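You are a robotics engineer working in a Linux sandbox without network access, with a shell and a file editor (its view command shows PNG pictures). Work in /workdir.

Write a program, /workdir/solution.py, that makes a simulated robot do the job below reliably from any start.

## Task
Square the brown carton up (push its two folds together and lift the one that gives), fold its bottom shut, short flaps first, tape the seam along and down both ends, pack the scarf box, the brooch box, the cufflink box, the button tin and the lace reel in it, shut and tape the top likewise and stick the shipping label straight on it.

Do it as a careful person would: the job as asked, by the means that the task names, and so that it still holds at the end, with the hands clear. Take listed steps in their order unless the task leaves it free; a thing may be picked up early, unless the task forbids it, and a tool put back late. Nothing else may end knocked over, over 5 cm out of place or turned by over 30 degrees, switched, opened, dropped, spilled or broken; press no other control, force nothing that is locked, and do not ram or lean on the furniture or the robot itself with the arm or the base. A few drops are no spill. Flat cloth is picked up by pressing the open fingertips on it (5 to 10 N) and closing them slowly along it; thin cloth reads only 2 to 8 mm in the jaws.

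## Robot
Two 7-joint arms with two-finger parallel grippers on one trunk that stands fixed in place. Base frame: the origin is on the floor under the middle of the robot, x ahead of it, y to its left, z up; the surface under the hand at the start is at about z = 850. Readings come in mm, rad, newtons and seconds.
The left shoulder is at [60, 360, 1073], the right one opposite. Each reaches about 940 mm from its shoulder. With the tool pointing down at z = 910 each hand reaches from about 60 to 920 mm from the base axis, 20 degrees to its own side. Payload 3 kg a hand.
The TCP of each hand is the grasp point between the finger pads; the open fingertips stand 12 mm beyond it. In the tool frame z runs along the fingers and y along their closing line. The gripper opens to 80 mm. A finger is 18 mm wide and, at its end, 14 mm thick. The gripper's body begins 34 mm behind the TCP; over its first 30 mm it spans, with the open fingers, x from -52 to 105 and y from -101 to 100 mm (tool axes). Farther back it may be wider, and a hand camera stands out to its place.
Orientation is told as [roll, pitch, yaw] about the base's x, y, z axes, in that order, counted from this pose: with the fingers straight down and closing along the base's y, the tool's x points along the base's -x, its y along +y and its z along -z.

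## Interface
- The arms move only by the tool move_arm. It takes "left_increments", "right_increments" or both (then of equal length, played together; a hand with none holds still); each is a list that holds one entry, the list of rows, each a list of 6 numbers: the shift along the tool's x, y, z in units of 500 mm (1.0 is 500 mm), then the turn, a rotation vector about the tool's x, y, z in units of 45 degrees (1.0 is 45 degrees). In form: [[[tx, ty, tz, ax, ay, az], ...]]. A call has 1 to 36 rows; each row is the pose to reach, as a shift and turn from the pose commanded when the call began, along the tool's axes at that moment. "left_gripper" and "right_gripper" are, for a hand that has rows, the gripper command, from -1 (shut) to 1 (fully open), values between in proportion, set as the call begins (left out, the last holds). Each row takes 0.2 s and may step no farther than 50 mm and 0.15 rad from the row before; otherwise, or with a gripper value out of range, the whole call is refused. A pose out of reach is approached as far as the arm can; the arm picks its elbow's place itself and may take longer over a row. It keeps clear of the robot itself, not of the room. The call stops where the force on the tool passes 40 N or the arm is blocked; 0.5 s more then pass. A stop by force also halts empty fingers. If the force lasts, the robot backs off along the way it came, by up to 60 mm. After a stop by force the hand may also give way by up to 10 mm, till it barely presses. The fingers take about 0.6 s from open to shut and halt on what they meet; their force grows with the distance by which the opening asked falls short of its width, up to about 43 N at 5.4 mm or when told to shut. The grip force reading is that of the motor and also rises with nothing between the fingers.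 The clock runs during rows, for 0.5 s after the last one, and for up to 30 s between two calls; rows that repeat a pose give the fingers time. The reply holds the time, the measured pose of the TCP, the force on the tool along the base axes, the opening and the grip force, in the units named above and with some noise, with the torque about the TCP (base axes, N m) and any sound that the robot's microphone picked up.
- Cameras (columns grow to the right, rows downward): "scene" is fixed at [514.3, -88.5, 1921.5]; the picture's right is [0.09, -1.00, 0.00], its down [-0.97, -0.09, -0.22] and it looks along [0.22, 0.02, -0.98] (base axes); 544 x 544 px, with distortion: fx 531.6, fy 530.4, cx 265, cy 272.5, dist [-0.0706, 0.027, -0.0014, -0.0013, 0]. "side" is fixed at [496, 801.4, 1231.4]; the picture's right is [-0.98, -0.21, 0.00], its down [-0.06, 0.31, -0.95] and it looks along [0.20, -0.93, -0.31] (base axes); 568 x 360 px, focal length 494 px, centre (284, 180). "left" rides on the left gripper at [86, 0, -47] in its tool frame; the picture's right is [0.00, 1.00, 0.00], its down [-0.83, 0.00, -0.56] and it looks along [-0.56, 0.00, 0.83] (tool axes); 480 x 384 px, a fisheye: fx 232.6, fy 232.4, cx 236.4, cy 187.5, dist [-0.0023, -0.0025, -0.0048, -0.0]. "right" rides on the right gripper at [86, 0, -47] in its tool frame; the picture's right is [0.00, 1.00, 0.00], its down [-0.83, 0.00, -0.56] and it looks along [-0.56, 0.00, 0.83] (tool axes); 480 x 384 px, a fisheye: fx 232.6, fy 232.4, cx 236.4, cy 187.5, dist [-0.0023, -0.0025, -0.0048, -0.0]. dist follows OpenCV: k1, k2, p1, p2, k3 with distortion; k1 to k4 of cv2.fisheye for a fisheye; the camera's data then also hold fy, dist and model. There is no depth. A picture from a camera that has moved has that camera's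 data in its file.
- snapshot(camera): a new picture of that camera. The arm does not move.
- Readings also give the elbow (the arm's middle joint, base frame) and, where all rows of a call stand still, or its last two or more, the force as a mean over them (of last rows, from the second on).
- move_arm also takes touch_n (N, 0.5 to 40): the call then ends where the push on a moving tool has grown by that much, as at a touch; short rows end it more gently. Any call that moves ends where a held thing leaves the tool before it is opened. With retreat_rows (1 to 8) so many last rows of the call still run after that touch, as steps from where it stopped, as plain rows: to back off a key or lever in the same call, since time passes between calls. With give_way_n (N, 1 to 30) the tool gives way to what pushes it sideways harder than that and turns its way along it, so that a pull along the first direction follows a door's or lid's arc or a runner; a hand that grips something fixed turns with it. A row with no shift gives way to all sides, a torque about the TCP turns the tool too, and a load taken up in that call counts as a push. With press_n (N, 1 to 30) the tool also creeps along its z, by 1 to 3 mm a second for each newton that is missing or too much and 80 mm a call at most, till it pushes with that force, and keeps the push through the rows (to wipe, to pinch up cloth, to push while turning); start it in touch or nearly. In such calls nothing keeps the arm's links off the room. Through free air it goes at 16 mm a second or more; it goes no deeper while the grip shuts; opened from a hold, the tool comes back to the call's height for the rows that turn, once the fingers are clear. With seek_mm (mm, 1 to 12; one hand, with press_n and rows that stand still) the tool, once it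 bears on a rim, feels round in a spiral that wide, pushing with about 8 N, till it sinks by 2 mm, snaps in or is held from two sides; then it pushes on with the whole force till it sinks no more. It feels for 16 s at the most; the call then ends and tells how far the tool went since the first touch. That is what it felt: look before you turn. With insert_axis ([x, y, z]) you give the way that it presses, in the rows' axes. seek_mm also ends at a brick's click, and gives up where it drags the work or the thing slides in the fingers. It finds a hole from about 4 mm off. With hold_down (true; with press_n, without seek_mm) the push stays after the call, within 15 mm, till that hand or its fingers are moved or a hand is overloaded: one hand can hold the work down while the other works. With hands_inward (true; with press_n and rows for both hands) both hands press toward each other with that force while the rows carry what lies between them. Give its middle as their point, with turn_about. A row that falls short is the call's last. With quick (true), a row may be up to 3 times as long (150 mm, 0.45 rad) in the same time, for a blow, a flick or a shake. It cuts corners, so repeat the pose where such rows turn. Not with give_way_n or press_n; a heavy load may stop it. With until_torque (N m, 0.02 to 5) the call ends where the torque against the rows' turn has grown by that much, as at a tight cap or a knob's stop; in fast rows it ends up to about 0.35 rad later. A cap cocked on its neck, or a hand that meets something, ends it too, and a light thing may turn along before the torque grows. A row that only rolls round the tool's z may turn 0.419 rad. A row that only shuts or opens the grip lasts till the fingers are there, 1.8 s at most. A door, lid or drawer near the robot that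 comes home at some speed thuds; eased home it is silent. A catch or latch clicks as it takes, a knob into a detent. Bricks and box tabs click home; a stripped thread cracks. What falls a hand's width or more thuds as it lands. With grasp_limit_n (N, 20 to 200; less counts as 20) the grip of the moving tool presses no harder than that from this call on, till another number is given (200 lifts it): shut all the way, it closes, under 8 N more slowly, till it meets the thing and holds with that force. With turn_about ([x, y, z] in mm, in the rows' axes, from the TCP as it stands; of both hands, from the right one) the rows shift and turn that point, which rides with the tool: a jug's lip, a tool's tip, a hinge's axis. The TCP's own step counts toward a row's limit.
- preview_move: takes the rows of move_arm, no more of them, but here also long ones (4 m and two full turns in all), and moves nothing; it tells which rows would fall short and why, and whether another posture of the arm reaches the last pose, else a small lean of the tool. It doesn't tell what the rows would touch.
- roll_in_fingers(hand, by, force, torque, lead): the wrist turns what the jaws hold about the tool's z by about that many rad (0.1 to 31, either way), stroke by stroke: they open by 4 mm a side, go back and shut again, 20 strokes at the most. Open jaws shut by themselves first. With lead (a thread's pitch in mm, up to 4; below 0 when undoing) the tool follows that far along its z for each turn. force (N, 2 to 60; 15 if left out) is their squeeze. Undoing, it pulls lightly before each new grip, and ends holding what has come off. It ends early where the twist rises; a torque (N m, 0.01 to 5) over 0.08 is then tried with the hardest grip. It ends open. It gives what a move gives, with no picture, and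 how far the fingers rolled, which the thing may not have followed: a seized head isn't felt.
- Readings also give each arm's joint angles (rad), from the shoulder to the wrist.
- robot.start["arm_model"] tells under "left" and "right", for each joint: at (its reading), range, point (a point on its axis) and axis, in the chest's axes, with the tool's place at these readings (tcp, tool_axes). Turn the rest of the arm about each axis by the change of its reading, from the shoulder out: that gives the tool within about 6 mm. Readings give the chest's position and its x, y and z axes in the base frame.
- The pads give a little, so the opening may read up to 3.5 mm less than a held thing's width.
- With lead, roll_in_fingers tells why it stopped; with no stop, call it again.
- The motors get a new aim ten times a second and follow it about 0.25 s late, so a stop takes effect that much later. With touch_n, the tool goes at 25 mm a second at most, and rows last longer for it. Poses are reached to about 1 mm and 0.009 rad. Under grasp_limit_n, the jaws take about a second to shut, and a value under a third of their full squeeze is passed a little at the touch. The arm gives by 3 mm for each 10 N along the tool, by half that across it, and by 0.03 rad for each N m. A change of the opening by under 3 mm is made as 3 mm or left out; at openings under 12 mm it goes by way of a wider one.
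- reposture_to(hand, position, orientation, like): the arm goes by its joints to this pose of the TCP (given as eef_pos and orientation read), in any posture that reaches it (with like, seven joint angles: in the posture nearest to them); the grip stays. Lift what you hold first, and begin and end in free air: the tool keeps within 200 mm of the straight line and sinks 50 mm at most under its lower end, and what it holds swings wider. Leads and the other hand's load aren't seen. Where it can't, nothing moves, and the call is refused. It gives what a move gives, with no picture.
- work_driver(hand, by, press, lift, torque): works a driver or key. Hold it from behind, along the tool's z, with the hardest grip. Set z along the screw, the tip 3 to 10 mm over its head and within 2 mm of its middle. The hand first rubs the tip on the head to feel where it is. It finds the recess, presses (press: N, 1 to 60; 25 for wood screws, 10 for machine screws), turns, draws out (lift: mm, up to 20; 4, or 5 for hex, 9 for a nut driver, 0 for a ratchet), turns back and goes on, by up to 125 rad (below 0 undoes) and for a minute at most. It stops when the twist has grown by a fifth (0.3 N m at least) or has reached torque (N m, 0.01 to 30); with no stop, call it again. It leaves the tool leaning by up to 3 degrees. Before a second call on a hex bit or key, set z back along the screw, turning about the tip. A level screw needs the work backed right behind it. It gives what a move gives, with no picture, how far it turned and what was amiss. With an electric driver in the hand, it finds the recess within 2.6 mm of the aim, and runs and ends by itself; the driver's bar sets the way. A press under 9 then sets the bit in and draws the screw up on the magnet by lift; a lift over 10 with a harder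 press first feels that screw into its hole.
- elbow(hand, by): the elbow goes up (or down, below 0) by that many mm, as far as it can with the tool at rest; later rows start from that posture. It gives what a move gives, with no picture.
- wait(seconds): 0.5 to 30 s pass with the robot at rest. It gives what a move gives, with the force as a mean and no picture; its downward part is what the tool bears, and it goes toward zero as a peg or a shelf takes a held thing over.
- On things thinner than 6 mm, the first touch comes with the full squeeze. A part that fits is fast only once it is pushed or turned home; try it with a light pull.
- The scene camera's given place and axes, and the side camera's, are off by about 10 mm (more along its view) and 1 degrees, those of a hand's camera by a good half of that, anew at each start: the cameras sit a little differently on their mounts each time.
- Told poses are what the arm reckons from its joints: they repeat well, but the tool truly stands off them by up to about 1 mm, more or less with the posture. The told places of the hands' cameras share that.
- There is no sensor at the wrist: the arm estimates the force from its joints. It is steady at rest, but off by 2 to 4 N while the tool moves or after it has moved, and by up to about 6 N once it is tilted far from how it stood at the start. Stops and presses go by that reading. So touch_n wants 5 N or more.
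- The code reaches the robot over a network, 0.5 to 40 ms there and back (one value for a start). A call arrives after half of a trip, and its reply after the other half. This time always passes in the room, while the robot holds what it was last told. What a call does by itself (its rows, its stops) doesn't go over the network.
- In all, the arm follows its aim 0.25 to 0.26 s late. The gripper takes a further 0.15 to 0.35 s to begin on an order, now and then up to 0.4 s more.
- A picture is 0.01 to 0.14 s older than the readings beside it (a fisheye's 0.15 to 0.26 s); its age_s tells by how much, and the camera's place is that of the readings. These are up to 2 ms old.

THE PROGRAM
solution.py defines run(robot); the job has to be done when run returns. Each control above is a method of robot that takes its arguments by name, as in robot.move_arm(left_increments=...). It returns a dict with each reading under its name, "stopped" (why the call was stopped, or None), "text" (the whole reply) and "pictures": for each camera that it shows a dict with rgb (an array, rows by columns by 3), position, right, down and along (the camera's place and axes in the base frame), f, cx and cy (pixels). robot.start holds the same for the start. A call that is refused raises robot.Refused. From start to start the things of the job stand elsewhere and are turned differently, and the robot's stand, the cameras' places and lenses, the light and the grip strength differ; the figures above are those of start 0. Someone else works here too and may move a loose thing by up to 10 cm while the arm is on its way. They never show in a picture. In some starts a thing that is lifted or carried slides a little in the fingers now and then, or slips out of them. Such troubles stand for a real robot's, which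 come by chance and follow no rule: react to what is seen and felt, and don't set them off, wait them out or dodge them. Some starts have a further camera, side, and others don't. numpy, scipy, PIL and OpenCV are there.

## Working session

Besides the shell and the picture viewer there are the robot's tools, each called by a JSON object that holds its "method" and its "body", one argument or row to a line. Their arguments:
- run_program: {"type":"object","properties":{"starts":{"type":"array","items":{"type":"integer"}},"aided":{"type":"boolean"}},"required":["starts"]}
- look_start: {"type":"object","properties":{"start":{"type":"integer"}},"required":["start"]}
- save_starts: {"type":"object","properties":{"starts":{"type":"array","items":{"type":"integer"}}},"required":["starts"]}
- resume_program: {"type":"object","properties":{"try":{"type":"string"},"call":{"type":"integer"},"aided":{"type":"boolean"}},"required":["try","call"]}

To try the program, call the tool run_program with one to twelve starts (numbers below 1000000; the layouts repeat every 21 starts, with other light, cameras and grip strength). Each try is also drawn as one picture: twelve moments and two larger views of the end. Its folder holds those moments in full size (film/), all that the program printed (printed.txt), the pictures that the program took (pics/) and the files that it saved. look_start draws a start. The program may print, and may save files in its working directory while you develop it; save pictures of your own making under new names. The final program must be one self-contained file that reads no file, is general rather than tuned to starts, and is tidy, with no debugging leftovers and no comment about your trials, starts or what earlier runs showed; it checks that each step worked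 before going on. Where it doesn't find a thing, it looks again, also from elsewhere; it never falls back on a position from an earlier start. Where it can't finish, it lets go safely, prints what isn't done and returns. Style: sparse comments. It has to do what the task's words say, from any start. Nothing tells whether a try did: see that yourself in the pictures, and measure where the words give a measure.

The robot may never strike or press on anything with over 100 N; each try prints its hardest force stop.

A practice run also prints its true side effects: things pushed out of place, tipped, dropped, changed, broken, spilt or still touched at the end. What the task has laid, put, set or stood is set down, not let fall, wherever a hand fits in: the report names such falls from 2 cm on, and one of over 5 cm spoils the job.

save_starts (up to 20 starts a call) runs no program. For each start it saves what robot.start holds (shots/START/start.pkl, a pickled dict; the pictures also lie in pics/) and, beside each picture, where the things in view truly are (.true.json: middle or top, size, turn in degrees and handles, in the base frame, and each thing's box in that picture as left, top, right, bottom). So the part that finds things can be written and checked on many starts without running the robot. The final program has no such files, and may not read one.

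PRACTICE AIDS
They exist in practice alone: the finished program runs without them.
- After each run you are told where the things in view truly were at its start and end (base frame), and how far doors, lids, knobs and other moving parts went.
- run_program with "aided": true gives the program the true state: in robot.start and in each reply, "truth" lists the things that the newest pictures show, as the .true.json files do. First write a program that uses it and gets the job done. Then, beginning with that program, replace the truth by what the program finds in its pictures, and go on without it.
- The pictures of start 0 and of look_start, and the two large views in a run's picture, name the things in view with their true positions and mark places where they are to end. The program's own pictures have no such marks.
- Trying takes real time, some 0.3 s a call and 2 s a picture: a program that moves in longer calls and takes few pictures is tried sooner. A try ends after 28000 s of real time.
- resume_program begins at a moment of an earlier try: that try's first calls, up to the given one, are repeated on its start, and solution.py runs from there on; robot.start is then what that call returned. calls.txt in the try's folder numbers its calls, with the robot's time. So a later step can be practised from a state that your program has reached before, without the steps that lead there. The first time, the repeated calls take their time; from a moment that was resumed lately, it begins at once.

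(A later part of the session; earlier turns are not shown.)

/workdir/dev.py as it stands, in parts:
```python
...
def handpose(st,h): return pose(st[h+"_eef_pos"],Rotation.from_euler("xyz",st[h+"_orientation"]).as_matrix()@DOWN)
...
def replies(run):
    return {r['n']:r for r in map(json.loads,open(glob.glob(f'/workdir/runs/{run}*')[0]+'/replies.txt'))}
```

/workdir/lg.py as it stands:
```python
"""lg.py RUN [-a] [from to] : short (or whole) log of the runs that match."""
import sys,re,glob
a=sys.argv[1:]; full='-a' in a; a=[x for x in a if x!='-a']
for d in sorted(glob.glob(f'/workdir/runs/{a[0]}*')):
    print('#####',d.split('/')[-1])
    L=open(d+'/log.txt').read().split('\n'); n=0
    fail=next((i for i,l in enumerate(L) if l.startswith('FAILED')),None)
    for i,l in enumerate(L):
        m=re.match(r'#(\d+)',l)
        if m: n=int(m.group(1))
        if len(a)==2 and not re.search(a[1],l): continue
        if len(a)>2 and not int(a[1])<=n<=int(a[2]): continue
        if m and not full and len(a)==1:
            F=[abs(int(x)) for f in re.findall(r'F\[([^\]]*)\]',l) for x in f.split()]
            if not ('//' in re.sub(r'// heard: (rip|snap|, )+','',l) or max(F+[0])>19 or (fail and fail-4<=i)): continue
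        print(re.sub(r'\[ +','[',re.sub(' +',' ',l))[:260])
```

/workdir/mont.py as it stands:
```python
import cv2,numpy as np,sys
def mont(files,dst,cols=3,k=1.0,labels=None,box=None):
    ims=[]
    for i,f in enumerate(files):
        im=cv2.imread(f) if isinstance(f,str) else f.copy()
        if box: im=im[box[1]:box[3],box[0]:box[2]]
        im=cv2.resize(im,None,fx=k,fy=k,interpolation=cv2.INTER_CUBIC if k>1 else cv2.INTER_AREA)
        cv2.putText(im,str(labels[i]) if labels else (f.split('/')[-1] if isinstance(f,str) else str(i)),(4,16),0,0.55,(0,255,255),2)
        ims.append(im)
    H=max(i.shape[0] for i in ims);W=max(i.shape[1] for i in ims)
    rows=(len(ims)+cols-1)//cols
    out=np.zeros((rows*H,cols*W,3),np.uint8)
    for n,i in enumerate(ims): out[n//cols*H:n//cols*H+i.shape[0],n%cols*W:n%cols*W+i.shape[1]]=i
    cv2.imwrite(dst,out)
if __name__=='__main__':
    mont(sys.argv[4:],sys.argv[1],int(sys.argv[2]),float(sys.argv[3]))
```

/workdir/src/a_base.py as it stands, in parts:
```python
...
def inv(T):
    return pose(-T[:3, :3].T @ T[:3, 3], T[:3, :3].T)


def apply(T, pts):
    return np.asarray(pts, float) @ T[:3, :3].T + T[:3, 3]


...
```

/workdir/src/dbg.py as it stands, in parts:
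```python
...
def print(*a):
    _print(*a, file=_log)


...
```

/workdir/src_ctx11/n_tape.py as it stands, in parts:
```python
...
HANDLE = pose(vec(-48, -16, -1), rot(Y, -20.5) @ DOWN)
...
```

```bash
cd /workdir && cat dev.py | head -80; python3 - <<'E'
import json
for run in ("076_start38","076_start36"):
    R=[json.loads(l) for l in open(f"runs/{run}/replies.txt")]
    for r in R:
        if 128<=r['n']<=146:
            g=[t for t in r.get('truth') or [] if 'tape' in t['name']]
            print(run,r['n'],r['where'],g[:1] if r['n'] in (130,137) else [ (t['name'],t.get('centre'),t.get('yaw'),t.get('tilt')) for t in g], [l for l in r['text'].split('\n') if 'rip' in l and 'grip' not in l])
E
```

```text
import glob,pickle,json,sys
for _f in sorted(glob.glob("/workdir/src/[a-z]_*.py")): exec(compile(open(_f).read(),_f,"exec"))
np.set_printoptions(precision=2, suppress=True, linewidth=200)
def start(i): return pickle.load(open(f'/workdir/shots/{i}/start.pkl','rb'))
def true(i):
    T={}
    for f in glob.glob(f'/workdir/shots/{i}/pics/*.true.json'):
        for t in json.load(open(f))['things']: T[t['name']]=t
    return T
S0=start(0)
CH={h:Chain(S0,h) for h in HANDS}
def load(f): return pickle.load(open(f,'rb'))
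def iks(h,T,n=30,seed=0):
    rng=np.random.default_rng(seed);c=CH[h];out=[]
    for k in range(n):
        q0=c.zero if k==0 else rng.uniform(c.low,c.high)
        q,e=c.solve(T,q0,rounds=100)
        if e<1: out.append(q)
    return out
def pk(f): return load(f)['pic']
def tri(obs):
    A=np.zeros((3,3));b=np.zeros(3);L=[]
    for pic,px in obs:
        d=rays(pic,np.array(px,float));M=np.eye(3)-np.outer(d,d);A+=M;b+=M@pic['position'];L.append((M,pic['position']))
    p=np.linalg.solve(A,b)
    return p,[round(float(np.linalg.norm(M@(p-c))),1) for M,c in L]
def gridded(pic,T,xs,ys,k=4,step=10):
    X_=np.arange(xs[0],xs[1],1/k);Y_=np.arange(ys[1],ys[0],-1/k)
    im=plan_view(pic,T,X_,Y_)[:,:,::-1].copy()
    ov=im.copy()
    for x in range(int(np.ceil(xs[0]/step)*step),xs[1],step):
        c=int((x-xs[0])*k);cv2.line(ov,(c,0),(c,im.shape[0]),(255,255,0),1)
    for y in range(int(np.ceil(ys[0]/step)*step),ys[1],step):
        c=int((ys[1]-y)*k);cv2.line(ov,(0,c),(im.shape[1],c),(255,255,0),1)
    im=cv2.addWeighted(im,.75,ov,.25,0)
    for x in range(int(np.ceil(xs[0]/step/2)*step*2),xs[1],step*2): cv2.putText(im,str(x),(int((x-xs[0])*k)-12,im.shape[0]-4),0,.4,(0,255,255),1)
    for y in range(int(np.ceil(ys[0]/step/2)*step*2),ys[1],step*2): cv2.putText(im,str(y),(0,int((ys[1]-y)*k)+4),0,.4,(0,255,255),1)
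    return im
from mont import mont
for _c in CH.values(): _c.low[3]=0.47
def track(h,path,q,margin=0.05):
    out=[];worst=0
    for T in path:
        q,e=CH[h].solve(T,q,margin);out.append(q);worst=max(worst,e)
    return np.array(out),worst
def dense(way,step=25,turn=0.15):
    out=[way[0]]
    for a,b in zip(way,way[1:]):
        d,t=gap(a,b);n=max(1,int(max(d/step,t/turn))+1);out+=[blend(a,b,(k+1)/n) for k in range(n)]
    return out
def elbow(h,q): return CH[h].forward(q)[1][3]
def families(h,way,n=40,zmin=1200):
    P=dense(way);res=[]
    for q in iks(h,P[0],n):
        Q,w=track(h,P,q)
        ez=min(elbow(h,x)[2] for x in Q[::4])
        if ez<zmin: continue
        m=np.minimum(Q-CH[h].low,CH[h].high-Q).min(0)
        res.append((w>1,-m.min(),w,Q[0],Q[-1],m.argmin()+1,elbow(h,Q[0])))
    res.sort(key=lambda r:r[:2])
    for r in res[:4]: print(h,'miss %.0f margin %.2f j%d'%(r[2],-r[1],r[5]),r[3],r[4],r[6].round())
def best(h,way,n=12,zmin=1050,q0=None):
    P=dense(way);res=[]
    for q in (iks(h,P[0],n) if q0 is None else [np.array(q0,float)]):
        Q,w=track(h,P,q)
        ez=min(elbow(h,x)[2] for x in Q[::4])
        if ez<zmin and q0 is None: continue
        m=np.minimum(Q-CH[h].low,CH[h].high-Q).min(0)
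        res.append((w>1,-m.min(),w,Q[0],Q[-1],m.argmin()+1,np.abs(np.diff(Q,axis=0)).max()))
    res.sort(key=lambda r:r[:2])
    if not res: return 'none'
    r=res[0];return 'miss %3.0f margin %.2f j%d maxdq %.2f '%(r[2],-r[1],r[5],r[6])+str(r[3].round(1))+str(r[4].round(1))
def handpose(st,h): return pose(st[h+"_eef_pos"],Rotation.from_euler("xyz",st[h+"_orientation"]).as_matrix()@DOWN)
def view_of(f,mount=None):
    d=load(f);st=d['state']
    blocks=[b for h in HANDS for b in hand_blocks(handpose(st,h),st[h+'_grip_width'])]
    mount=d.get('mount') if mount is None else mount
    v=View(mounted(d['pic'],mount) if mount is not None else d['pic'],blocks); v.file=f; v.truth=d['truth']; v.state=st
    return v
def survey_views(d):
076_start38 128 grip_handle:960 [('red tape gun', [667.0, -377.0, 880.0], 0.0, 1)] []
076_start38 129 grip_handle:960 [('red tape gun', [669.0, -377.0, 879.0], 0.0, 0)] []
076_start38 130 take_gun:988 [{'name': 'red tape gun', 'centre': [668.0, -378.0, 909.0], 'size': [307.0, 125.0, 58.0], 'yaw': 0.0, 'tilt': 0, 'foot_top_z': [879.0, 938.0], 'handles': [[575.0, -395.0, 908.0]]}] []
076_start38 131 tape_seam:1044 [('red tape gun', [847.0, -57.0, 1186.0], -7.0, 90)] []
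076_start38 132 tape_seam:1045 [('red tape gun', [847.0, -57.0, 1186.0], -11.0, 89)] []
076_start38 133 tape_seam:1046 [('red tape gun', [851.0, -58.0, 1115.0], -12.0, 90)] []
076_start38 134 tape_seam:1047 [('red tape gun', [851.0, -58.0, 1114.0], -12.0, 89)] []
076_start38 135 tape_end:1022 [('red tape gun', [851.0, -58.0, 1114.0], -12.0, 89)] []
076_start38 136 tape_end:1023 [('red tape gun', [832.0, -56.0, 1115.0], -12.0, 89)] []
076_start38 137 tape_end:1025 [{'name': 'red tape gun', 'centre': [827.0, -56.0, 1167.0], 'size': [307.0, 125.0, 58.0], 'yaw': -12.0, 'tilt': 89, 'foot_top_z': [1006.0, 1329.0], 'handles': [[797.0, -51.0, 1258.0]]}] []
076_start38 138 tape_end:1028 [('red tape gun', [850.0, -58.0, 1166.0], -17.0, 89)] []
076_start38 139 tape_end:1022 [('red tape gun', [850.0, -58.0, 1114.0], -17.0, 89)] []
076_start38 140 tape_end:1023 [('red tape gun', [833.0, -57.0, 1114.0], -15.0, 89)] []
076_start38 141 tape_end:1025 [('red tape gun', [825.0, -56.0, 1167.0], -14.0, 89)] []
076_start38 142 tape_end:1028 [('red tape gun', [851.0, -58.0, 1164.0], -19.0, 89)] []
076_start38 143 tape_end:1022 [('red tape gun', [850.0, -59.0, 1113.0], -19.0, 89)] []
076_start38 144 tape_end:1023 [('red tape gun', [833.0, -57.0, 1113.0], -17.0, 89)] []
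076_start38 145 tape_end:1025 [('red tape gun', [823.0, -56.0, 1167.0], -14.0, 89)] []
076_start38 146 tape_end:1028 [('red tape gun', [851.0, -59.0, 1163.0], -20.0, 89)] []
076_start36 128 take_gun:982 [('red tape gun', [751.0, -395.0, 879.0], 0.0, 0)] []
076_start36 129 grip_handle:960 [('red tape gun', [751.0, -395.0, 879.0], 0.0, 0)] []
076_start36 130 grip_handle:960 [{'name': 'red tape gun', 'centre': [751.0, -394.0, 879.0], 'size': [307.0, 125.0, 58.0], 'yaw': 0.0, 'tilt': 0, 'foot_top_z': [850.0, 908.0], 'handles': [[657.0, -410.0, 879.0]]}] []
076_start36 131 drag_gun:968 [('red tape gun', [666.0, -329.0, 879.0], 0.0, 0)] []
076_start36 132 drag_gun:969 [('red tape gun', [666.0, -329.0, 879.0], 0.0, 0)] []
076_start36 133 take_gun:985 [('red tape gun', [666.0, -329.0, 879.0], 0.0, 0)] []
076_start36 134 grip_handle:960 [('red tape gun', [665.0, -329.0, 880.0], 0.0, 2)] []
076_start36 135 grip_handle:960 [('red tape gun', [664.0, -328.0, 881.0], 0.0, 3)] []
076_start36 136 take_gun:988 [('red tape gun', [665.0, -328.0, 910.0], 0.0, 3)] []
076_start36 137 tape_seam:1044 [{'name': 'red tape gun', 'centre': [843.0, -62.0, 1193.0], 'size': [307.0, 125.0, 58.0], 'yaw': -25.0, 'tilt': 87, 'foot_top_z': [1031.0, 1356.0], 'handles': [[813.0, -54.0, 1283.0]]}] []
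076_start36 138 tape_seam:1045 [('red tape gun', [842.0, -61.0, 1193.0], -26.0, 87)] []
076_start36 139 tape_seam:1046 [('red tape gun', [846.0, -62.0, 1122.0], -36.0, 87)] []
076_start36 140 tape_seam:1047 [('red tape gun', [846.0, -62.0, 1121.0], -36.0, 87)] []
076_start36 141 tape_end:1022 [('red tape gun', [846.0, -62.0, 1121.0], -36.0, 87)] []
076_start36 142 tape_end:1023 [('red tape gun', [828.0, -60.0, 1122.0], -37.0, 87)] []
076_start36 143 tape_end:1025 [('red tape gun', [823.0, -60.0, 1174.0], -31.0, 87)] ['heard: rip, rip']
076_start36 144 tape_seam:1049 [('red tape gun', [788.0, -54.0, 1190.0], -19.0, 87)] ['heard: rip']
076_start36 145 tape_seam:1050 [('red tape gun', [689.0, -43.0, 1191.0], -15.0, 87)] ['heard: rip, rip']
076_start36 146 tape_seam:1053 [('red tape gun', [688.0, -42.0, 1191.0], -14.0, 88)] []
```

```bash
cd /workdir && python3 mont.py v/a.png 2 1 runs/076_start38/film/10_296s.png runs/076_start38/p20_right.png runs/076_start38/p19_left.png runs/076_start38/p21_scene.png
```

```text
(no output)
```

View /workdir/v/a.png

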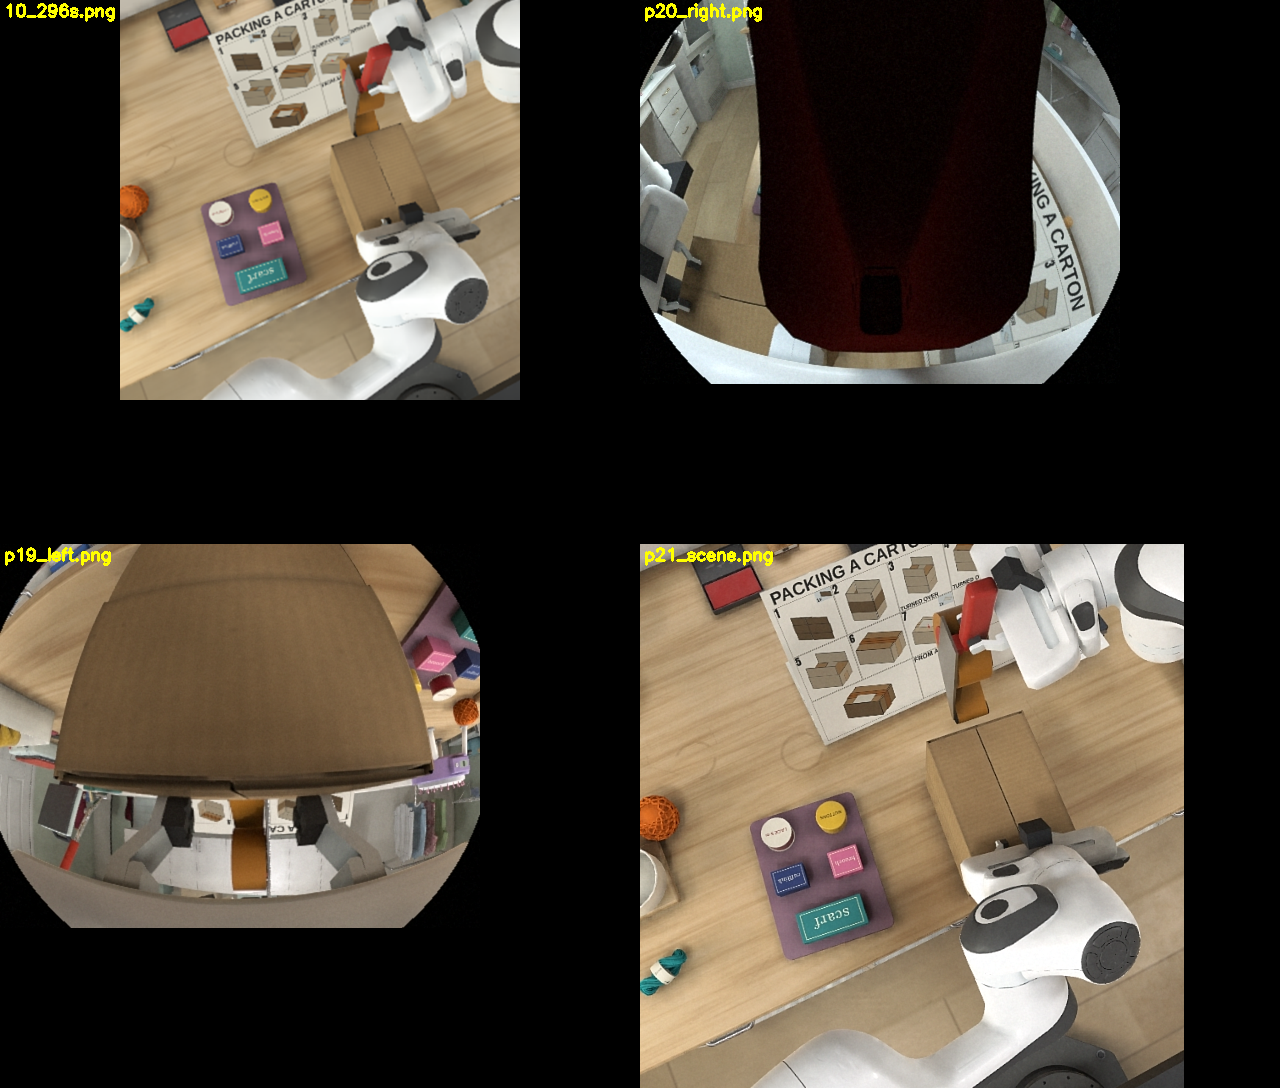

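```bash
cd /workdir && cat > t39.py <<'E'
import json,glob,re,sys
import numpy as np
for d in sorted(glob.glob("runs/0[7-9]*_start*")):
    if int(d.split('/')[1][:3])<int(sys.argv[1]): continue
    try: R=[json.loads(l) for l in open(d+"/replies.txt")]
    except Exception: continue
    out=[]
    for r in R:
        w=r['where'].split(':')[0]
        if w=='tape_end':
            rip=len(re.findall(r'\brip\b',r['text']))
            g=[t for t in r.get('truth') or [] if t['name']=='red tape gun']
            out.append("F%.1f w%.1f%s"%(r['right_force'][0],r['right_grip_width']," R%d"%rip if rip else ""))
            gf=r['right_grasp_force']
    if out: print(d[5:],"g%.0f"%gf,"|".join(o for i,o in enumerate(out) if 1 or i%3))
E
python3 t39.py 72
```

```text
072_start22 g39 F0.3 w22.1|F5.8 w22.1|F6.0 w22.1 R2|F1.4 w22.1|F-7.4 w22.4 R1|F-9.0 w22.4 R1
072_start23 g45 F1.2 w22.0|F3.4 w22.0|F6.5 w22.0 R2|F2.2 w22.0|F-8.3 w22.3 R1|F-6.0 w22.4 R1
072_start37 g31 F-0.2 w22.1|F2.1 w22.1|F3.3 w22.1 R2|F-3.0 w22.1|F-8.7 w22.4 R1|F-8.2 w23.1 R1
073_start23 g44 F0.3 w22.0|F2.9 w22.0|F6.4 w22.0 R2|F2.2 w22.0
073_start24 g40 F-1.9 w22.0|F1.8 w22.0|F4.2 w22.1 R2|F-1.3 w22.1|F-12.0 w22.6 R1|F-8.6 w22.8 R1|F-2.0 w22.0|F6.8 w22.0 R1|F2.1 w22.3 R2|F-1.2 w22.0|F-11.1 w22.0 R1|F-10.4 w22.1 R2
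073_start27 g24 F-0.8 w22.0|F3.2 w22.0|F2.6 w22.4 R2|F0.9 w22.5|F-6.8 w23.2 R1|F-6.4 w23.9 R1|F0.0 w22.0|F3.3 w22.1|F2.9 w22.4 R3|F-0.6 w22.5|F-5.2 w23.1 R1|F-4.5 w24.2 R2
073_start37 g31 F-1.8 w22.1|F1.9 w22.1|F3.7 w22.1 R2|F-1.6 w22.1|F-9.1 w22.8 R1|F-10.4 w23.8 R1|F-1.7 w22.1|F4.7 w22.1 R1|F3.7 w22.4 R2|F-2.9 w22.1|F-9.4 w22.1 R1|F-9.9 w22.8 R2
074_start22 g39 F2.2 w22.1|F3.5 w22.1|F7.6 w22.1 R2|F2.4 w22.1|F-10.7 w22.4 R1|F-9.8 w22.6 R1|F1.5 w22.1|F5.5 w22.1 R1|F7.5 w22.1 R2|F2.4 w22.1|F-7.1 w22.1 R1|F-8.2 w22.4 R2
074_start23 g43 F0.7 w22.0|F3.9 w22.0|F7.9 w22.1 R2|F2.8 w22.0|F-8.4 w22.1 R1|F-7.1 w22.2 R1
074_start28 g37 F-1.1 w22.0|F5.0 w22.0|F6.0 w22.1 R2|F1.3 w22.0|F-8.4 w22.1 R1|F-10.4 w22.3 R1|F-0.2 w22.0|F5.8 w22.0 R1|F5.8 w22.3 R2|F2.0 w22.0|F-8.8 w22.1 R1|F-9.9 w22.3 R2
074_start29 g27 F0.0 w21.8|F1.5 w21.8|F3.7 w22.2 R2|F-2.9 w22.2|F-7.6 w23.4 R1|F-4.9 w23.8 R1|F-2.6 w21.8|F4.0 w22.2 R1|F3.3 w22.6 R3|F-1.6 w21.8|F-5.4 w21.8 R1|F-7.0 w22.6 R2
075_start30 g30 F2.5 w22.0|F6.4 w23.5|F5.2 w23.8 R2|F1.0 w22.0|F-0.3 w22.0|F-0.3 w22.0|F0.3 w22.0|F0.5 w22.0|F0.3 w22.0|F-3.8 w22.0|F0.6 w22.0|F0.7 w22.0|F-1.0 w22.0|F-6.3 w22.0 R2|F-0.7 w22.0|F3.9 w22.0 R1|F2.8 w22.2 R2|F0.9 w22.0|F-5.4 w22.2 R1|F-5.3 w23.1 R2
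075_start32 g30 F-0.6 w22.1|F5.7 w22.1|F6.6 w22.4 R2|F1.6 w22.1|F-5.7 w22.1 R1|F-4.9 w22.4 R1|F0.6 w22.1|F5.7 w22.1 R1|F6.9 w22.4 R2|F1.1 w22.1|F-6.6 w22.4 R1|F-6.3 w22.8 R3
075_start33 g31 F-0.3 w21.9|F3.1 w21.9|F4.3 w22.2 R2|F1.3 w21.9|F-7.5 w22.5 R1|F-5.3 w23.4 R1|F-1.1 w21.9|F3.2 w21.9 R1|F3.6 w22.2 R2|F-2.0 w21.9|F-8.8 w22.2 R1|F-7.6 w22.8 R2
075_start34 g42 F-1.0 w22.0|F2.4 w22.0|F5.8 w22.0 R2|F1.0 w22.0|F-7.6 w22.0 R1|F-8.6 w22.1 R1|F-1.7 w22.0|F3.1 w22.0 R1|F5.1 w22.1 R2|F-0.5 w22.0|F-7.6 w22.1 R1|F-9.2 w22.1 R2
075_start35 g39 F0.4 w22.1|F3.8 w22.1|F6.0 w22.1 R2|F-1.1 w22.1|F-8.7 w22.1 R1|F-11.1 w22.3 R1
076_start36 g30 F2.9 w21.9|F5.2 w21.9|F8.2 w22.2 R2|F4.4 w21.9|F-6.4 w22.8 R1|F-4.5 w24.0 R1|F2.8 w21.9|F8.4 w22.2 R1|F8.6 w22.5 R2|F2.5 w21.9|F-5.1 w22.8 R1|F-4.5 w23.1 R2
076_start38 g21 F1.9 w22.0|F4.7 w22.0|F5.6 w22.4|F0.0 w22.0|F0.1 w22.0|F4.0 w22.0|F3.7 w22.8|F-0.5 w22.0|F0.3 w22.0|F5.7 w22.0|F4.0 w23.0|F0.7 w22.0
076_start39 g24 F-1.6 w22.0|F3.0 w22.0|F4.0 w22.3 R2|F1.3 w22.1|F-4.0 w23.3 R1|F-3.5 w24.2 R1|F0.7 w22.0|F2.9 w22.1 R1|F5.6 w22.5 R2|F0.9 w22.7|F-3.0 w23.2 R1|F-4.1 w24.0 R2
076_start40 g31 F-1.7 w21.8|F3.5 w21.8|F3.3 w22.2 R2|F-1.0 w22.2|F-9.6 w22.6 R1|F-10.1 w23.4 R1|F-1.9 w21.8|F3.7 w21.8 R1|F2.0 w22.2 R3|F-2.6 w21.8|F-8.9 w22.2 R1|F-8.9 w22.6 R2
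076_start42 g44 F0.8 w22.1|F6.0 w22.1|F8.0 w22.1 R2|F3.3 w22.1|F-5.1 w22.1 R1|F-2.0 w22.1 R1|F3.1 w22.1|F7.7 w22.1 R1|F8.8 w22.1 R2|F4.8 w22.1|F-3.3 w22.1 R1|F-5.1 w22.1 R2
076_start56 g29 F1.3 w22.0|F4.8 w22.0|F5.8 w22.0 R2|F2.1 w22.0|F-6.3 w22.9 R1|F-4.3 w23.8 R1
```

```bash
cd /workdir && python3 lg.py 075_start30 "tape_|take_gun|SEEN p1[5-9]" | head -40 | cut -c1-230; cat > t40.py <<'E'
exec(open("dev.py").read())
import re
for run in sys.argv[1:]:
    R=[json.loads(l) for l in open(f"runs/{run}/replies.txt")]
    for r in R:
        w=r['where'].split(':')[0]
        if w in('tape_end','tape_seam','take_gun','put_gun') and 20<r['right_grip_width']<35:
            g=[t for t in r.get('truth') or [] if t['name']=='red tape gun']
            if not g or 'handles' not in g[0]: continue
            G=handpose(r,'right')@inv(HANDLE)
            c=apply(inv(G),g[0]['centre']);h=apply(inv(G),g[0]['handles'][0])
            d=c-h
            print(run,r['n'],r['where'],'centre',c.round(),'handle',h.round(),'pry %.1f'%(math.degrees(math.atan2(d[1],d[0]))-9.7),'tilt %.1f'%math.degrees(math.asin(d[2]/np.linalg.norm(d))),'w',r['right_grip_width'],np.round(r['right_force'],1),len(re.findall(r'\brip\b',r['text'])))
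E
python3 t40.py 075_start30 | head -26
```

```text
##### 075_start30
SEEN p15 carton [672.2 -42.8 14.5] [54 2 -1 0 0] score 0.29 err [-0.1 -0.8 -0.5] [-0. 2. -1. 0. 0.] cpu 1.1
SEEN p16 carton [672. -40.3 -11.2] [86 60 63 -6 -35] score 0.44 err [0.5 -0.2 0.1] [-0. -0. 0. -3. -2.] cpu 0.4
SEEN p17 carton [658.8 -35.5 -5.1] [94 90 90 87 83] score 0.38 err [-18.4 -1.7 1.2] [6. 0. 0. -2. -6.] cpu 0.1
=== 3 tape_bottom t=245.9
#120 249s take_gun:977 reposture_to |l [588 -24 1045] F[2 2 10] w46.0 q[-0.6 0.9 1.6 2.1 -1.7 1.1 1.4] |r [623 -445 1155] F[2 1 -1] w79.4 q[-0.1 0.1 -0. 1.8 -0. 1.4 -0.1] :: W88 b[90 90 89 89] t[0 - 3 -] at [675 -36 977] -6
#121 251s take_gun:980 |l [588 -24 1045] F[2 2 10] w45.8 |r [683 -444 1041] F[0 0 0] w79.4 :: W88 b[90 90 89 89] t[0 - - -] at [675 -35 977] -6
SEEN p18 gun [751. -445.1 0.2] err [0. -0.1 0.2] score 0.56 cpu 0.3
#123 253s take_gun:984 |l [587 -24 1045] F[2 2 10] w45.8 |r [704 -460 927] F[1 0 0] w44.4 :: W88 b[90 90 89 89] t[0 - - -] at [675 -35 977] -6
#128 263s take_gun:987 |l [588 -24 1045] F[2 2 9] w45.8 |r [618 -395 892] F[1 0 0] w44.7 :: W88 b[90 90 89 89] t[0 - - -] at [675 -35 977] -6
#131 268s take_gun:990 |l [588 -24 1045] F[3 3 9] w45.8 |r [617 -394 908] F[0 0 -5] w22.0 :: W88 b[90 90 89 89] t[0 - - -] at [675 -35 977] -6
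#132 275s tape_seam:1046 |l [588 -24 1045] F[2 2 9] w45.8 |r [806 -48 1237] F[0 -2 -5] w22.0 :: W88 b[90 90 89 89] t[0 - - -] at [675 -35 977] -6
#133 276s tape_seam:1047 |l [588 -24 1043] F[3 3 14] w45.8 :: W88 t[0 - - -] at [675 -35 977] -6
#134 278s tape_seam:1048 |l [587 -24 1043] F[0 3 15] w45.8 |r [813 -49 1166] F[3 -2 -4] w22.0 // heard: rip :: W88 t[-0 - - -] at [675 -36 977] -6
#135 278s tape_seam:1049 elbow |l [587 -24 1043] F[1 3 15] w45.8 q[-0.6 0.9 1.6 2.1 -1.7 1.1 1.4] |r [813 -48 1166] F[2 -2 -4] w22.0 q[0.2 0.7 0.1 1.1 1.2 1.1 1.3] // right hand out of reach, approached as far as the arm can: row 
#136 279s tape_end:1024 |l [587 -24 1043] F[1 3 15] w45.8 |r [813 -48 1166] F[2 -2 -4] w22.0 :: W88 t[-0 - - -] at [675 -36 977] -6
#137 281s tape_end:1025 |l [587 -25 1043] F[-1 4 14] w45.8 |r [793 -47 1166] F[6 -2 -5] w23.5 :: W88 t[-0 - - -] at [674 -36 977] -6
#138 284s tape_end:1027 |l [586 -25 1043] F[-2 4 15] w45.8 |r [788 -47 1218] F[5 -1 -6] w23.8 // heard: snap, rip, rip :: W88 t[-0 - - -] at [674 -36 978] -6
#139 288s tape_seam:1051 |l [588 -24 1043] F[4 2 13] w45.8 |r [747 -42 1232] F[1 -2 2] w22.0 // heard: rip :: W88 t[-0 - - -] at [675 -36 976] -6
#140 291s tape_seam:1052 |l [588 -24 1043] F[3 2 13] w45.8 |r [641 -33 1228] F[2 -1 2] w22.0 // heard: rip, rip, rip :: W88 t[-0 - - -] at [675 -36 976] -6
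#141 296s tape_seam:1055 |l [655 30 1065] F[-1 3 1] w79.6 :: W88 at [674 -35 976] -6
#142 298s tape_seam:1057 |l [654 30 1043] F[0 2 14] w79.6 :: W88 t[- - - 0] at [674 -35 976] -6
#143 303s tape_seam:1058 |l [654 30 1043] F[-1 3 14] w79.6 |r [489 -20 1221] F[1 -2 -6] w22.0 // heard: rip, rip, rip :: W88 t[- - - 0] at [674 -35 976] -6
#144 306s tape_seam:1059 |l [654 30 1043] F[-1 2 15] w79.6 |r [390 -11 1167] F[2 -2 -5] w22.0 :: W88 t[- - - 1] at [674 -34 976] -6
#145 307s tape_end:1024 |l [654 30 1043] F[-1 3 14] w79.6 |r [358 -8 1123] F[1 0 -4] w22.0 :: W88 t[- - - 1] at [674 -34 976] -6
#146 309s tape_end:1025 |l [654 30 1043] F[-1 3 14] w79.6 |r [377 -10 1123] F[0 0 -4] w22.0 :: W88 t[- - - 1] at [674 -34 976] -6
#147 312s tape_end:1027 |l [654 30 1043] F[-1 3 14] w79.6 |r [385 -10 1076] F[0 -1 -4] w22.0 :: W88 t[- - - 1] at [674 -34 976] -6
#148 313s tape_end:1030 |l [654 30 1043] F[-1 3 15] w79.6 |r [358 -8 1076] F[0 -1 -5] w22.0 :: W88 t[- - - 1] at [674 -34 976] -6
#149 314s tape_end:1024 |l [654 30 1043] F[-1 2 14] w79.6 |r [357 -8 1123] F[0 -1 -7] w22.0 :: W88 t[- - - 1] at [674 -34 976] -6
#150 316s tape_end:1025 |l [654 30 1043] F[-1 3 14] w79.6 |r [378 -10 1123] F[0 0 -6] w22.0 :: W88 t[- - - 1] at [674 -34 976] -6
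#151 320s tape_end:1027 |l [654 30 1043] F[0 3 14] w79.6 |r [387 -10 1075] F[-4 0 -5] w22.0 :: W88 t[- - - 1] at [674 -34 976] -6
#152 321s tape_end:1030 |l [654 30 1043] F[-1 3 14] w79.6 |r [357 -9 1075] F[1 -2 -5] w22.0 :: W88 t[- - - 1] at [674 -34 976] -6
#153 322s tape_end:1024 |l [654 30 1043] F[-1 3 14] w79.6 |r [358 -8 1124] F[1 -1 -7] w22.0 :: W88 t[- - - 1] at [674 -34 976] -6
#154 324s tape_end:1025 |l [654 30 1043] F[-1 2 14] w79.6 |r [378 -10 1122] F[-1 -1 -6] w22.0 :: W88 t[- - - 1] at [674 -34 976] -6
#155 327s tape_end:1027 |l [655 30 1043] F[1 2 14] w79.6 |r [390 -10 1076] F[-6 0 -4] w22.0 // heard: rip, rip :: W88 t[- - - 1] at [675 -34 976] -6
#156 328s tape_seam:1061 |l [655 30 1043] F[1 2 14] w79.6 |r [374 -10 1081] F[0 0 -6] w22.0 :: W88 t[- - - 1] at [675 -34 976] -6
#157 332s tape_seam:1062 |l [655 30 1043] F[0 3 14] w79.6 |r [411 -215 1269] F[0 -1 -4] w22.0 // heard: snap :: W88 t[- - - 1] at [675 -34 976] -6
#158 334s tape_seam:1063 |l [655 30 1105] F[-2 3 2] w79.6 :: W88 at [674 -34 976] -6
SEEN p19 carton [676.8 -33.9 -5.7] [87 90 90 90 90] score 0.37 err [0.4 -0. -0. ] [-1. 0. 0. -0. -0.] cpu 0.2
=== 7 tape_top t=697.1
075_start30 131 take_gun:990 centre [-1.  1.  1.] handle [-94. -16.  -3.] pry 1.1 tilt 2.3 w 22.0 [ 0.3 -0.4 -4.7] 0
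075_start30 132 tape_seam:1046 centre [-1.  2.  0.] handle [-94. -16.  -3.] pry 1.2 tilt 2.0 w 22.0 [-0.3 -1.6 -4.9] 0
075_start30 133 tape_seam:1047 centre [-2.  1.  1.] handle [-95. -16.  -3.] pry 0.8 tilt 2.2 w 22.0 [ 0.6 -0.3 -5. ] 0
075_start30 134 tape_seam:1048 centre [-1.  1.  1.] handle [-95. -16.  -3.] pry 1.0 tilt 2.3 w 22.0 [ 2.8 -1.5 -4.3] 1
075_start30 135 tape_seam:1049 centre [-1.  2. -0.] handle [-95. -16.  -4.] pry 1.0 tilt 2.2 w 22.0 [ 2.4 -2.  -4.5] 0
075_start30 136 tape_end:1024 centre [-1.  2. -0.] handle [-95. -16.  -4.] pry 1.0 tilt 2.2 w 22.0 [ 2.5 -1.7 -4.4] 0
075_start30 137 tape_end:1025 centre [-2.  6. -0.] handle [-93. -20.  -4.] pry 6.2 tilt 2.3 w 23.5 [ 6.4 -2.  -4.6] 0
075_start30 138 tape_end:1027 centre [-2.  7.  1.] handle [-93. -21.  -4.] pry 7.4 tilt 2.8 w 23.8 [ 5.2 -1.2 -6.1] 2
075_start30 139 tape_seam:1051 centre [-1.  1.  0.] handle [-94. -16.  -4.] pry 0.9 tilt 2.5 w 22.0 [ 1.3 -2.4  2. ] 1
075_start30 140 tape_seam:1052 centre [-1.  1.  1.] handle [-93. -16.  -3.] pry 0.8 tilt 2.5 w 22.0 [ 2.  -0.8  1.9] 3
075_start30 141 tape_seam:1055 centre [-1.  1.  1.] handle [-94. -16.  -3.] pry 0.7 tilt 2.6 w 22.0 [ 1.2 -1.   3.6] 0
075_start30 142 tape_seam:1057 centre [-0.  1.  1.] handle [-94. -16.  -4.] pry 0.6 tilt 2.6 w 22.0 [ 1.  -1.3  3.4] 0
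075_start30 143 tape_seam:1058 centre [-1.  1.  1.] handle [-94. -16.  -4.] pry 0.9 tilt 2.8 w 22.0 [ 0.8 -2.  -5.8] 3
075_start30 144 tape_seam:1059 centre [-1.  1.  1.] handle [-93. -16.  -4.] pry 0.8 tilt 2.8 w 22.0 [ 1.6 -1.5 -4.6] 0
075_start30 145 tape_end:1024 centre [-0.  1.  0.] handle [-94. -16.  -4.] pry 0.7 tilt 2.3 w 22.0 [ 1.   0.  -4.5] 0
075_start30 146 tape_end:1025 centre [-0.  2.  0.] handle [-94. -16.  -3.] pry 1.0 tilt 2.2 w 22.0 [-0.3  0.5 -4.4] 0
075_start30 147 tape_end:1027 centre [-1.  2.  1.] handle [-94. -16.  -4.] pry 0.9 tilt 2.9 w 22.0 [-0.3 -1.2 -4.4] 0
075_start30 148 tape_end:1030 centre [-1.  2.  1.] handle [-94. -16.  -3.] pry 0.8 tilt 2.6 w 22.0 [ 0.3 -0.9 -5.4] 0
075_start30 149 tape_end:1024 centre [-0.  2.  0.] handle [-94. -16.  -4.] pry 1.3 tilt 2.5 w 22.0 [ 0.5 -0.8 -6.9] 0
075_start30 150 tape_end:1025 centre [-0.  1.  1.] handle [-93. -16.  -3.] pry 0.7 tilt 2.6 w 22.0 [ 0.3  0.1 -6. ] 0
075_start30 151 tape_end:1027 centre [0. 2. 1.] handle [-93. -16.  -4.] pry 0.7 tilt 2.6 w 22.0 [-3.8 -0.2 -4.9] 0
075_start30 152 tape_end:1030 centre [0. 1. 0.] handle [-94. -16.  -4.] pry 0.2 tilt 2.5 w 22.0 [ 0.6 -1.8 -4.7] 0
075_start30 153 tape_end:1024 centre [-0.  2.  1.] handle [-94. -16.  -4.] pry 0.8 tilt 2.6 w 22.0 [ 0.7 -0.6 -6.7] 0
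075_start30 154 tape_end:1025 centre [-0.  2.  1.] handle [-94. -16.  -3.] pry 0.9 tilt 2.6 w 22.0 [-1.  -1.3 -5.6] 0
075_start30 155 tape_end:1027 centre [-0.  1.  1.] handle [-93. -16.  -4.] pry 0.3 tilt 2.8 w 22.0 [-6.3 -0.4 -3.7] 2
075_start30 156 tape_seam:1061 centre [0. 1. 1.] handle [-94. -15.  -3.] pry -0.2 tilt 2.6 w 22.0 [ 0.2  0.  -6.3] 0
```

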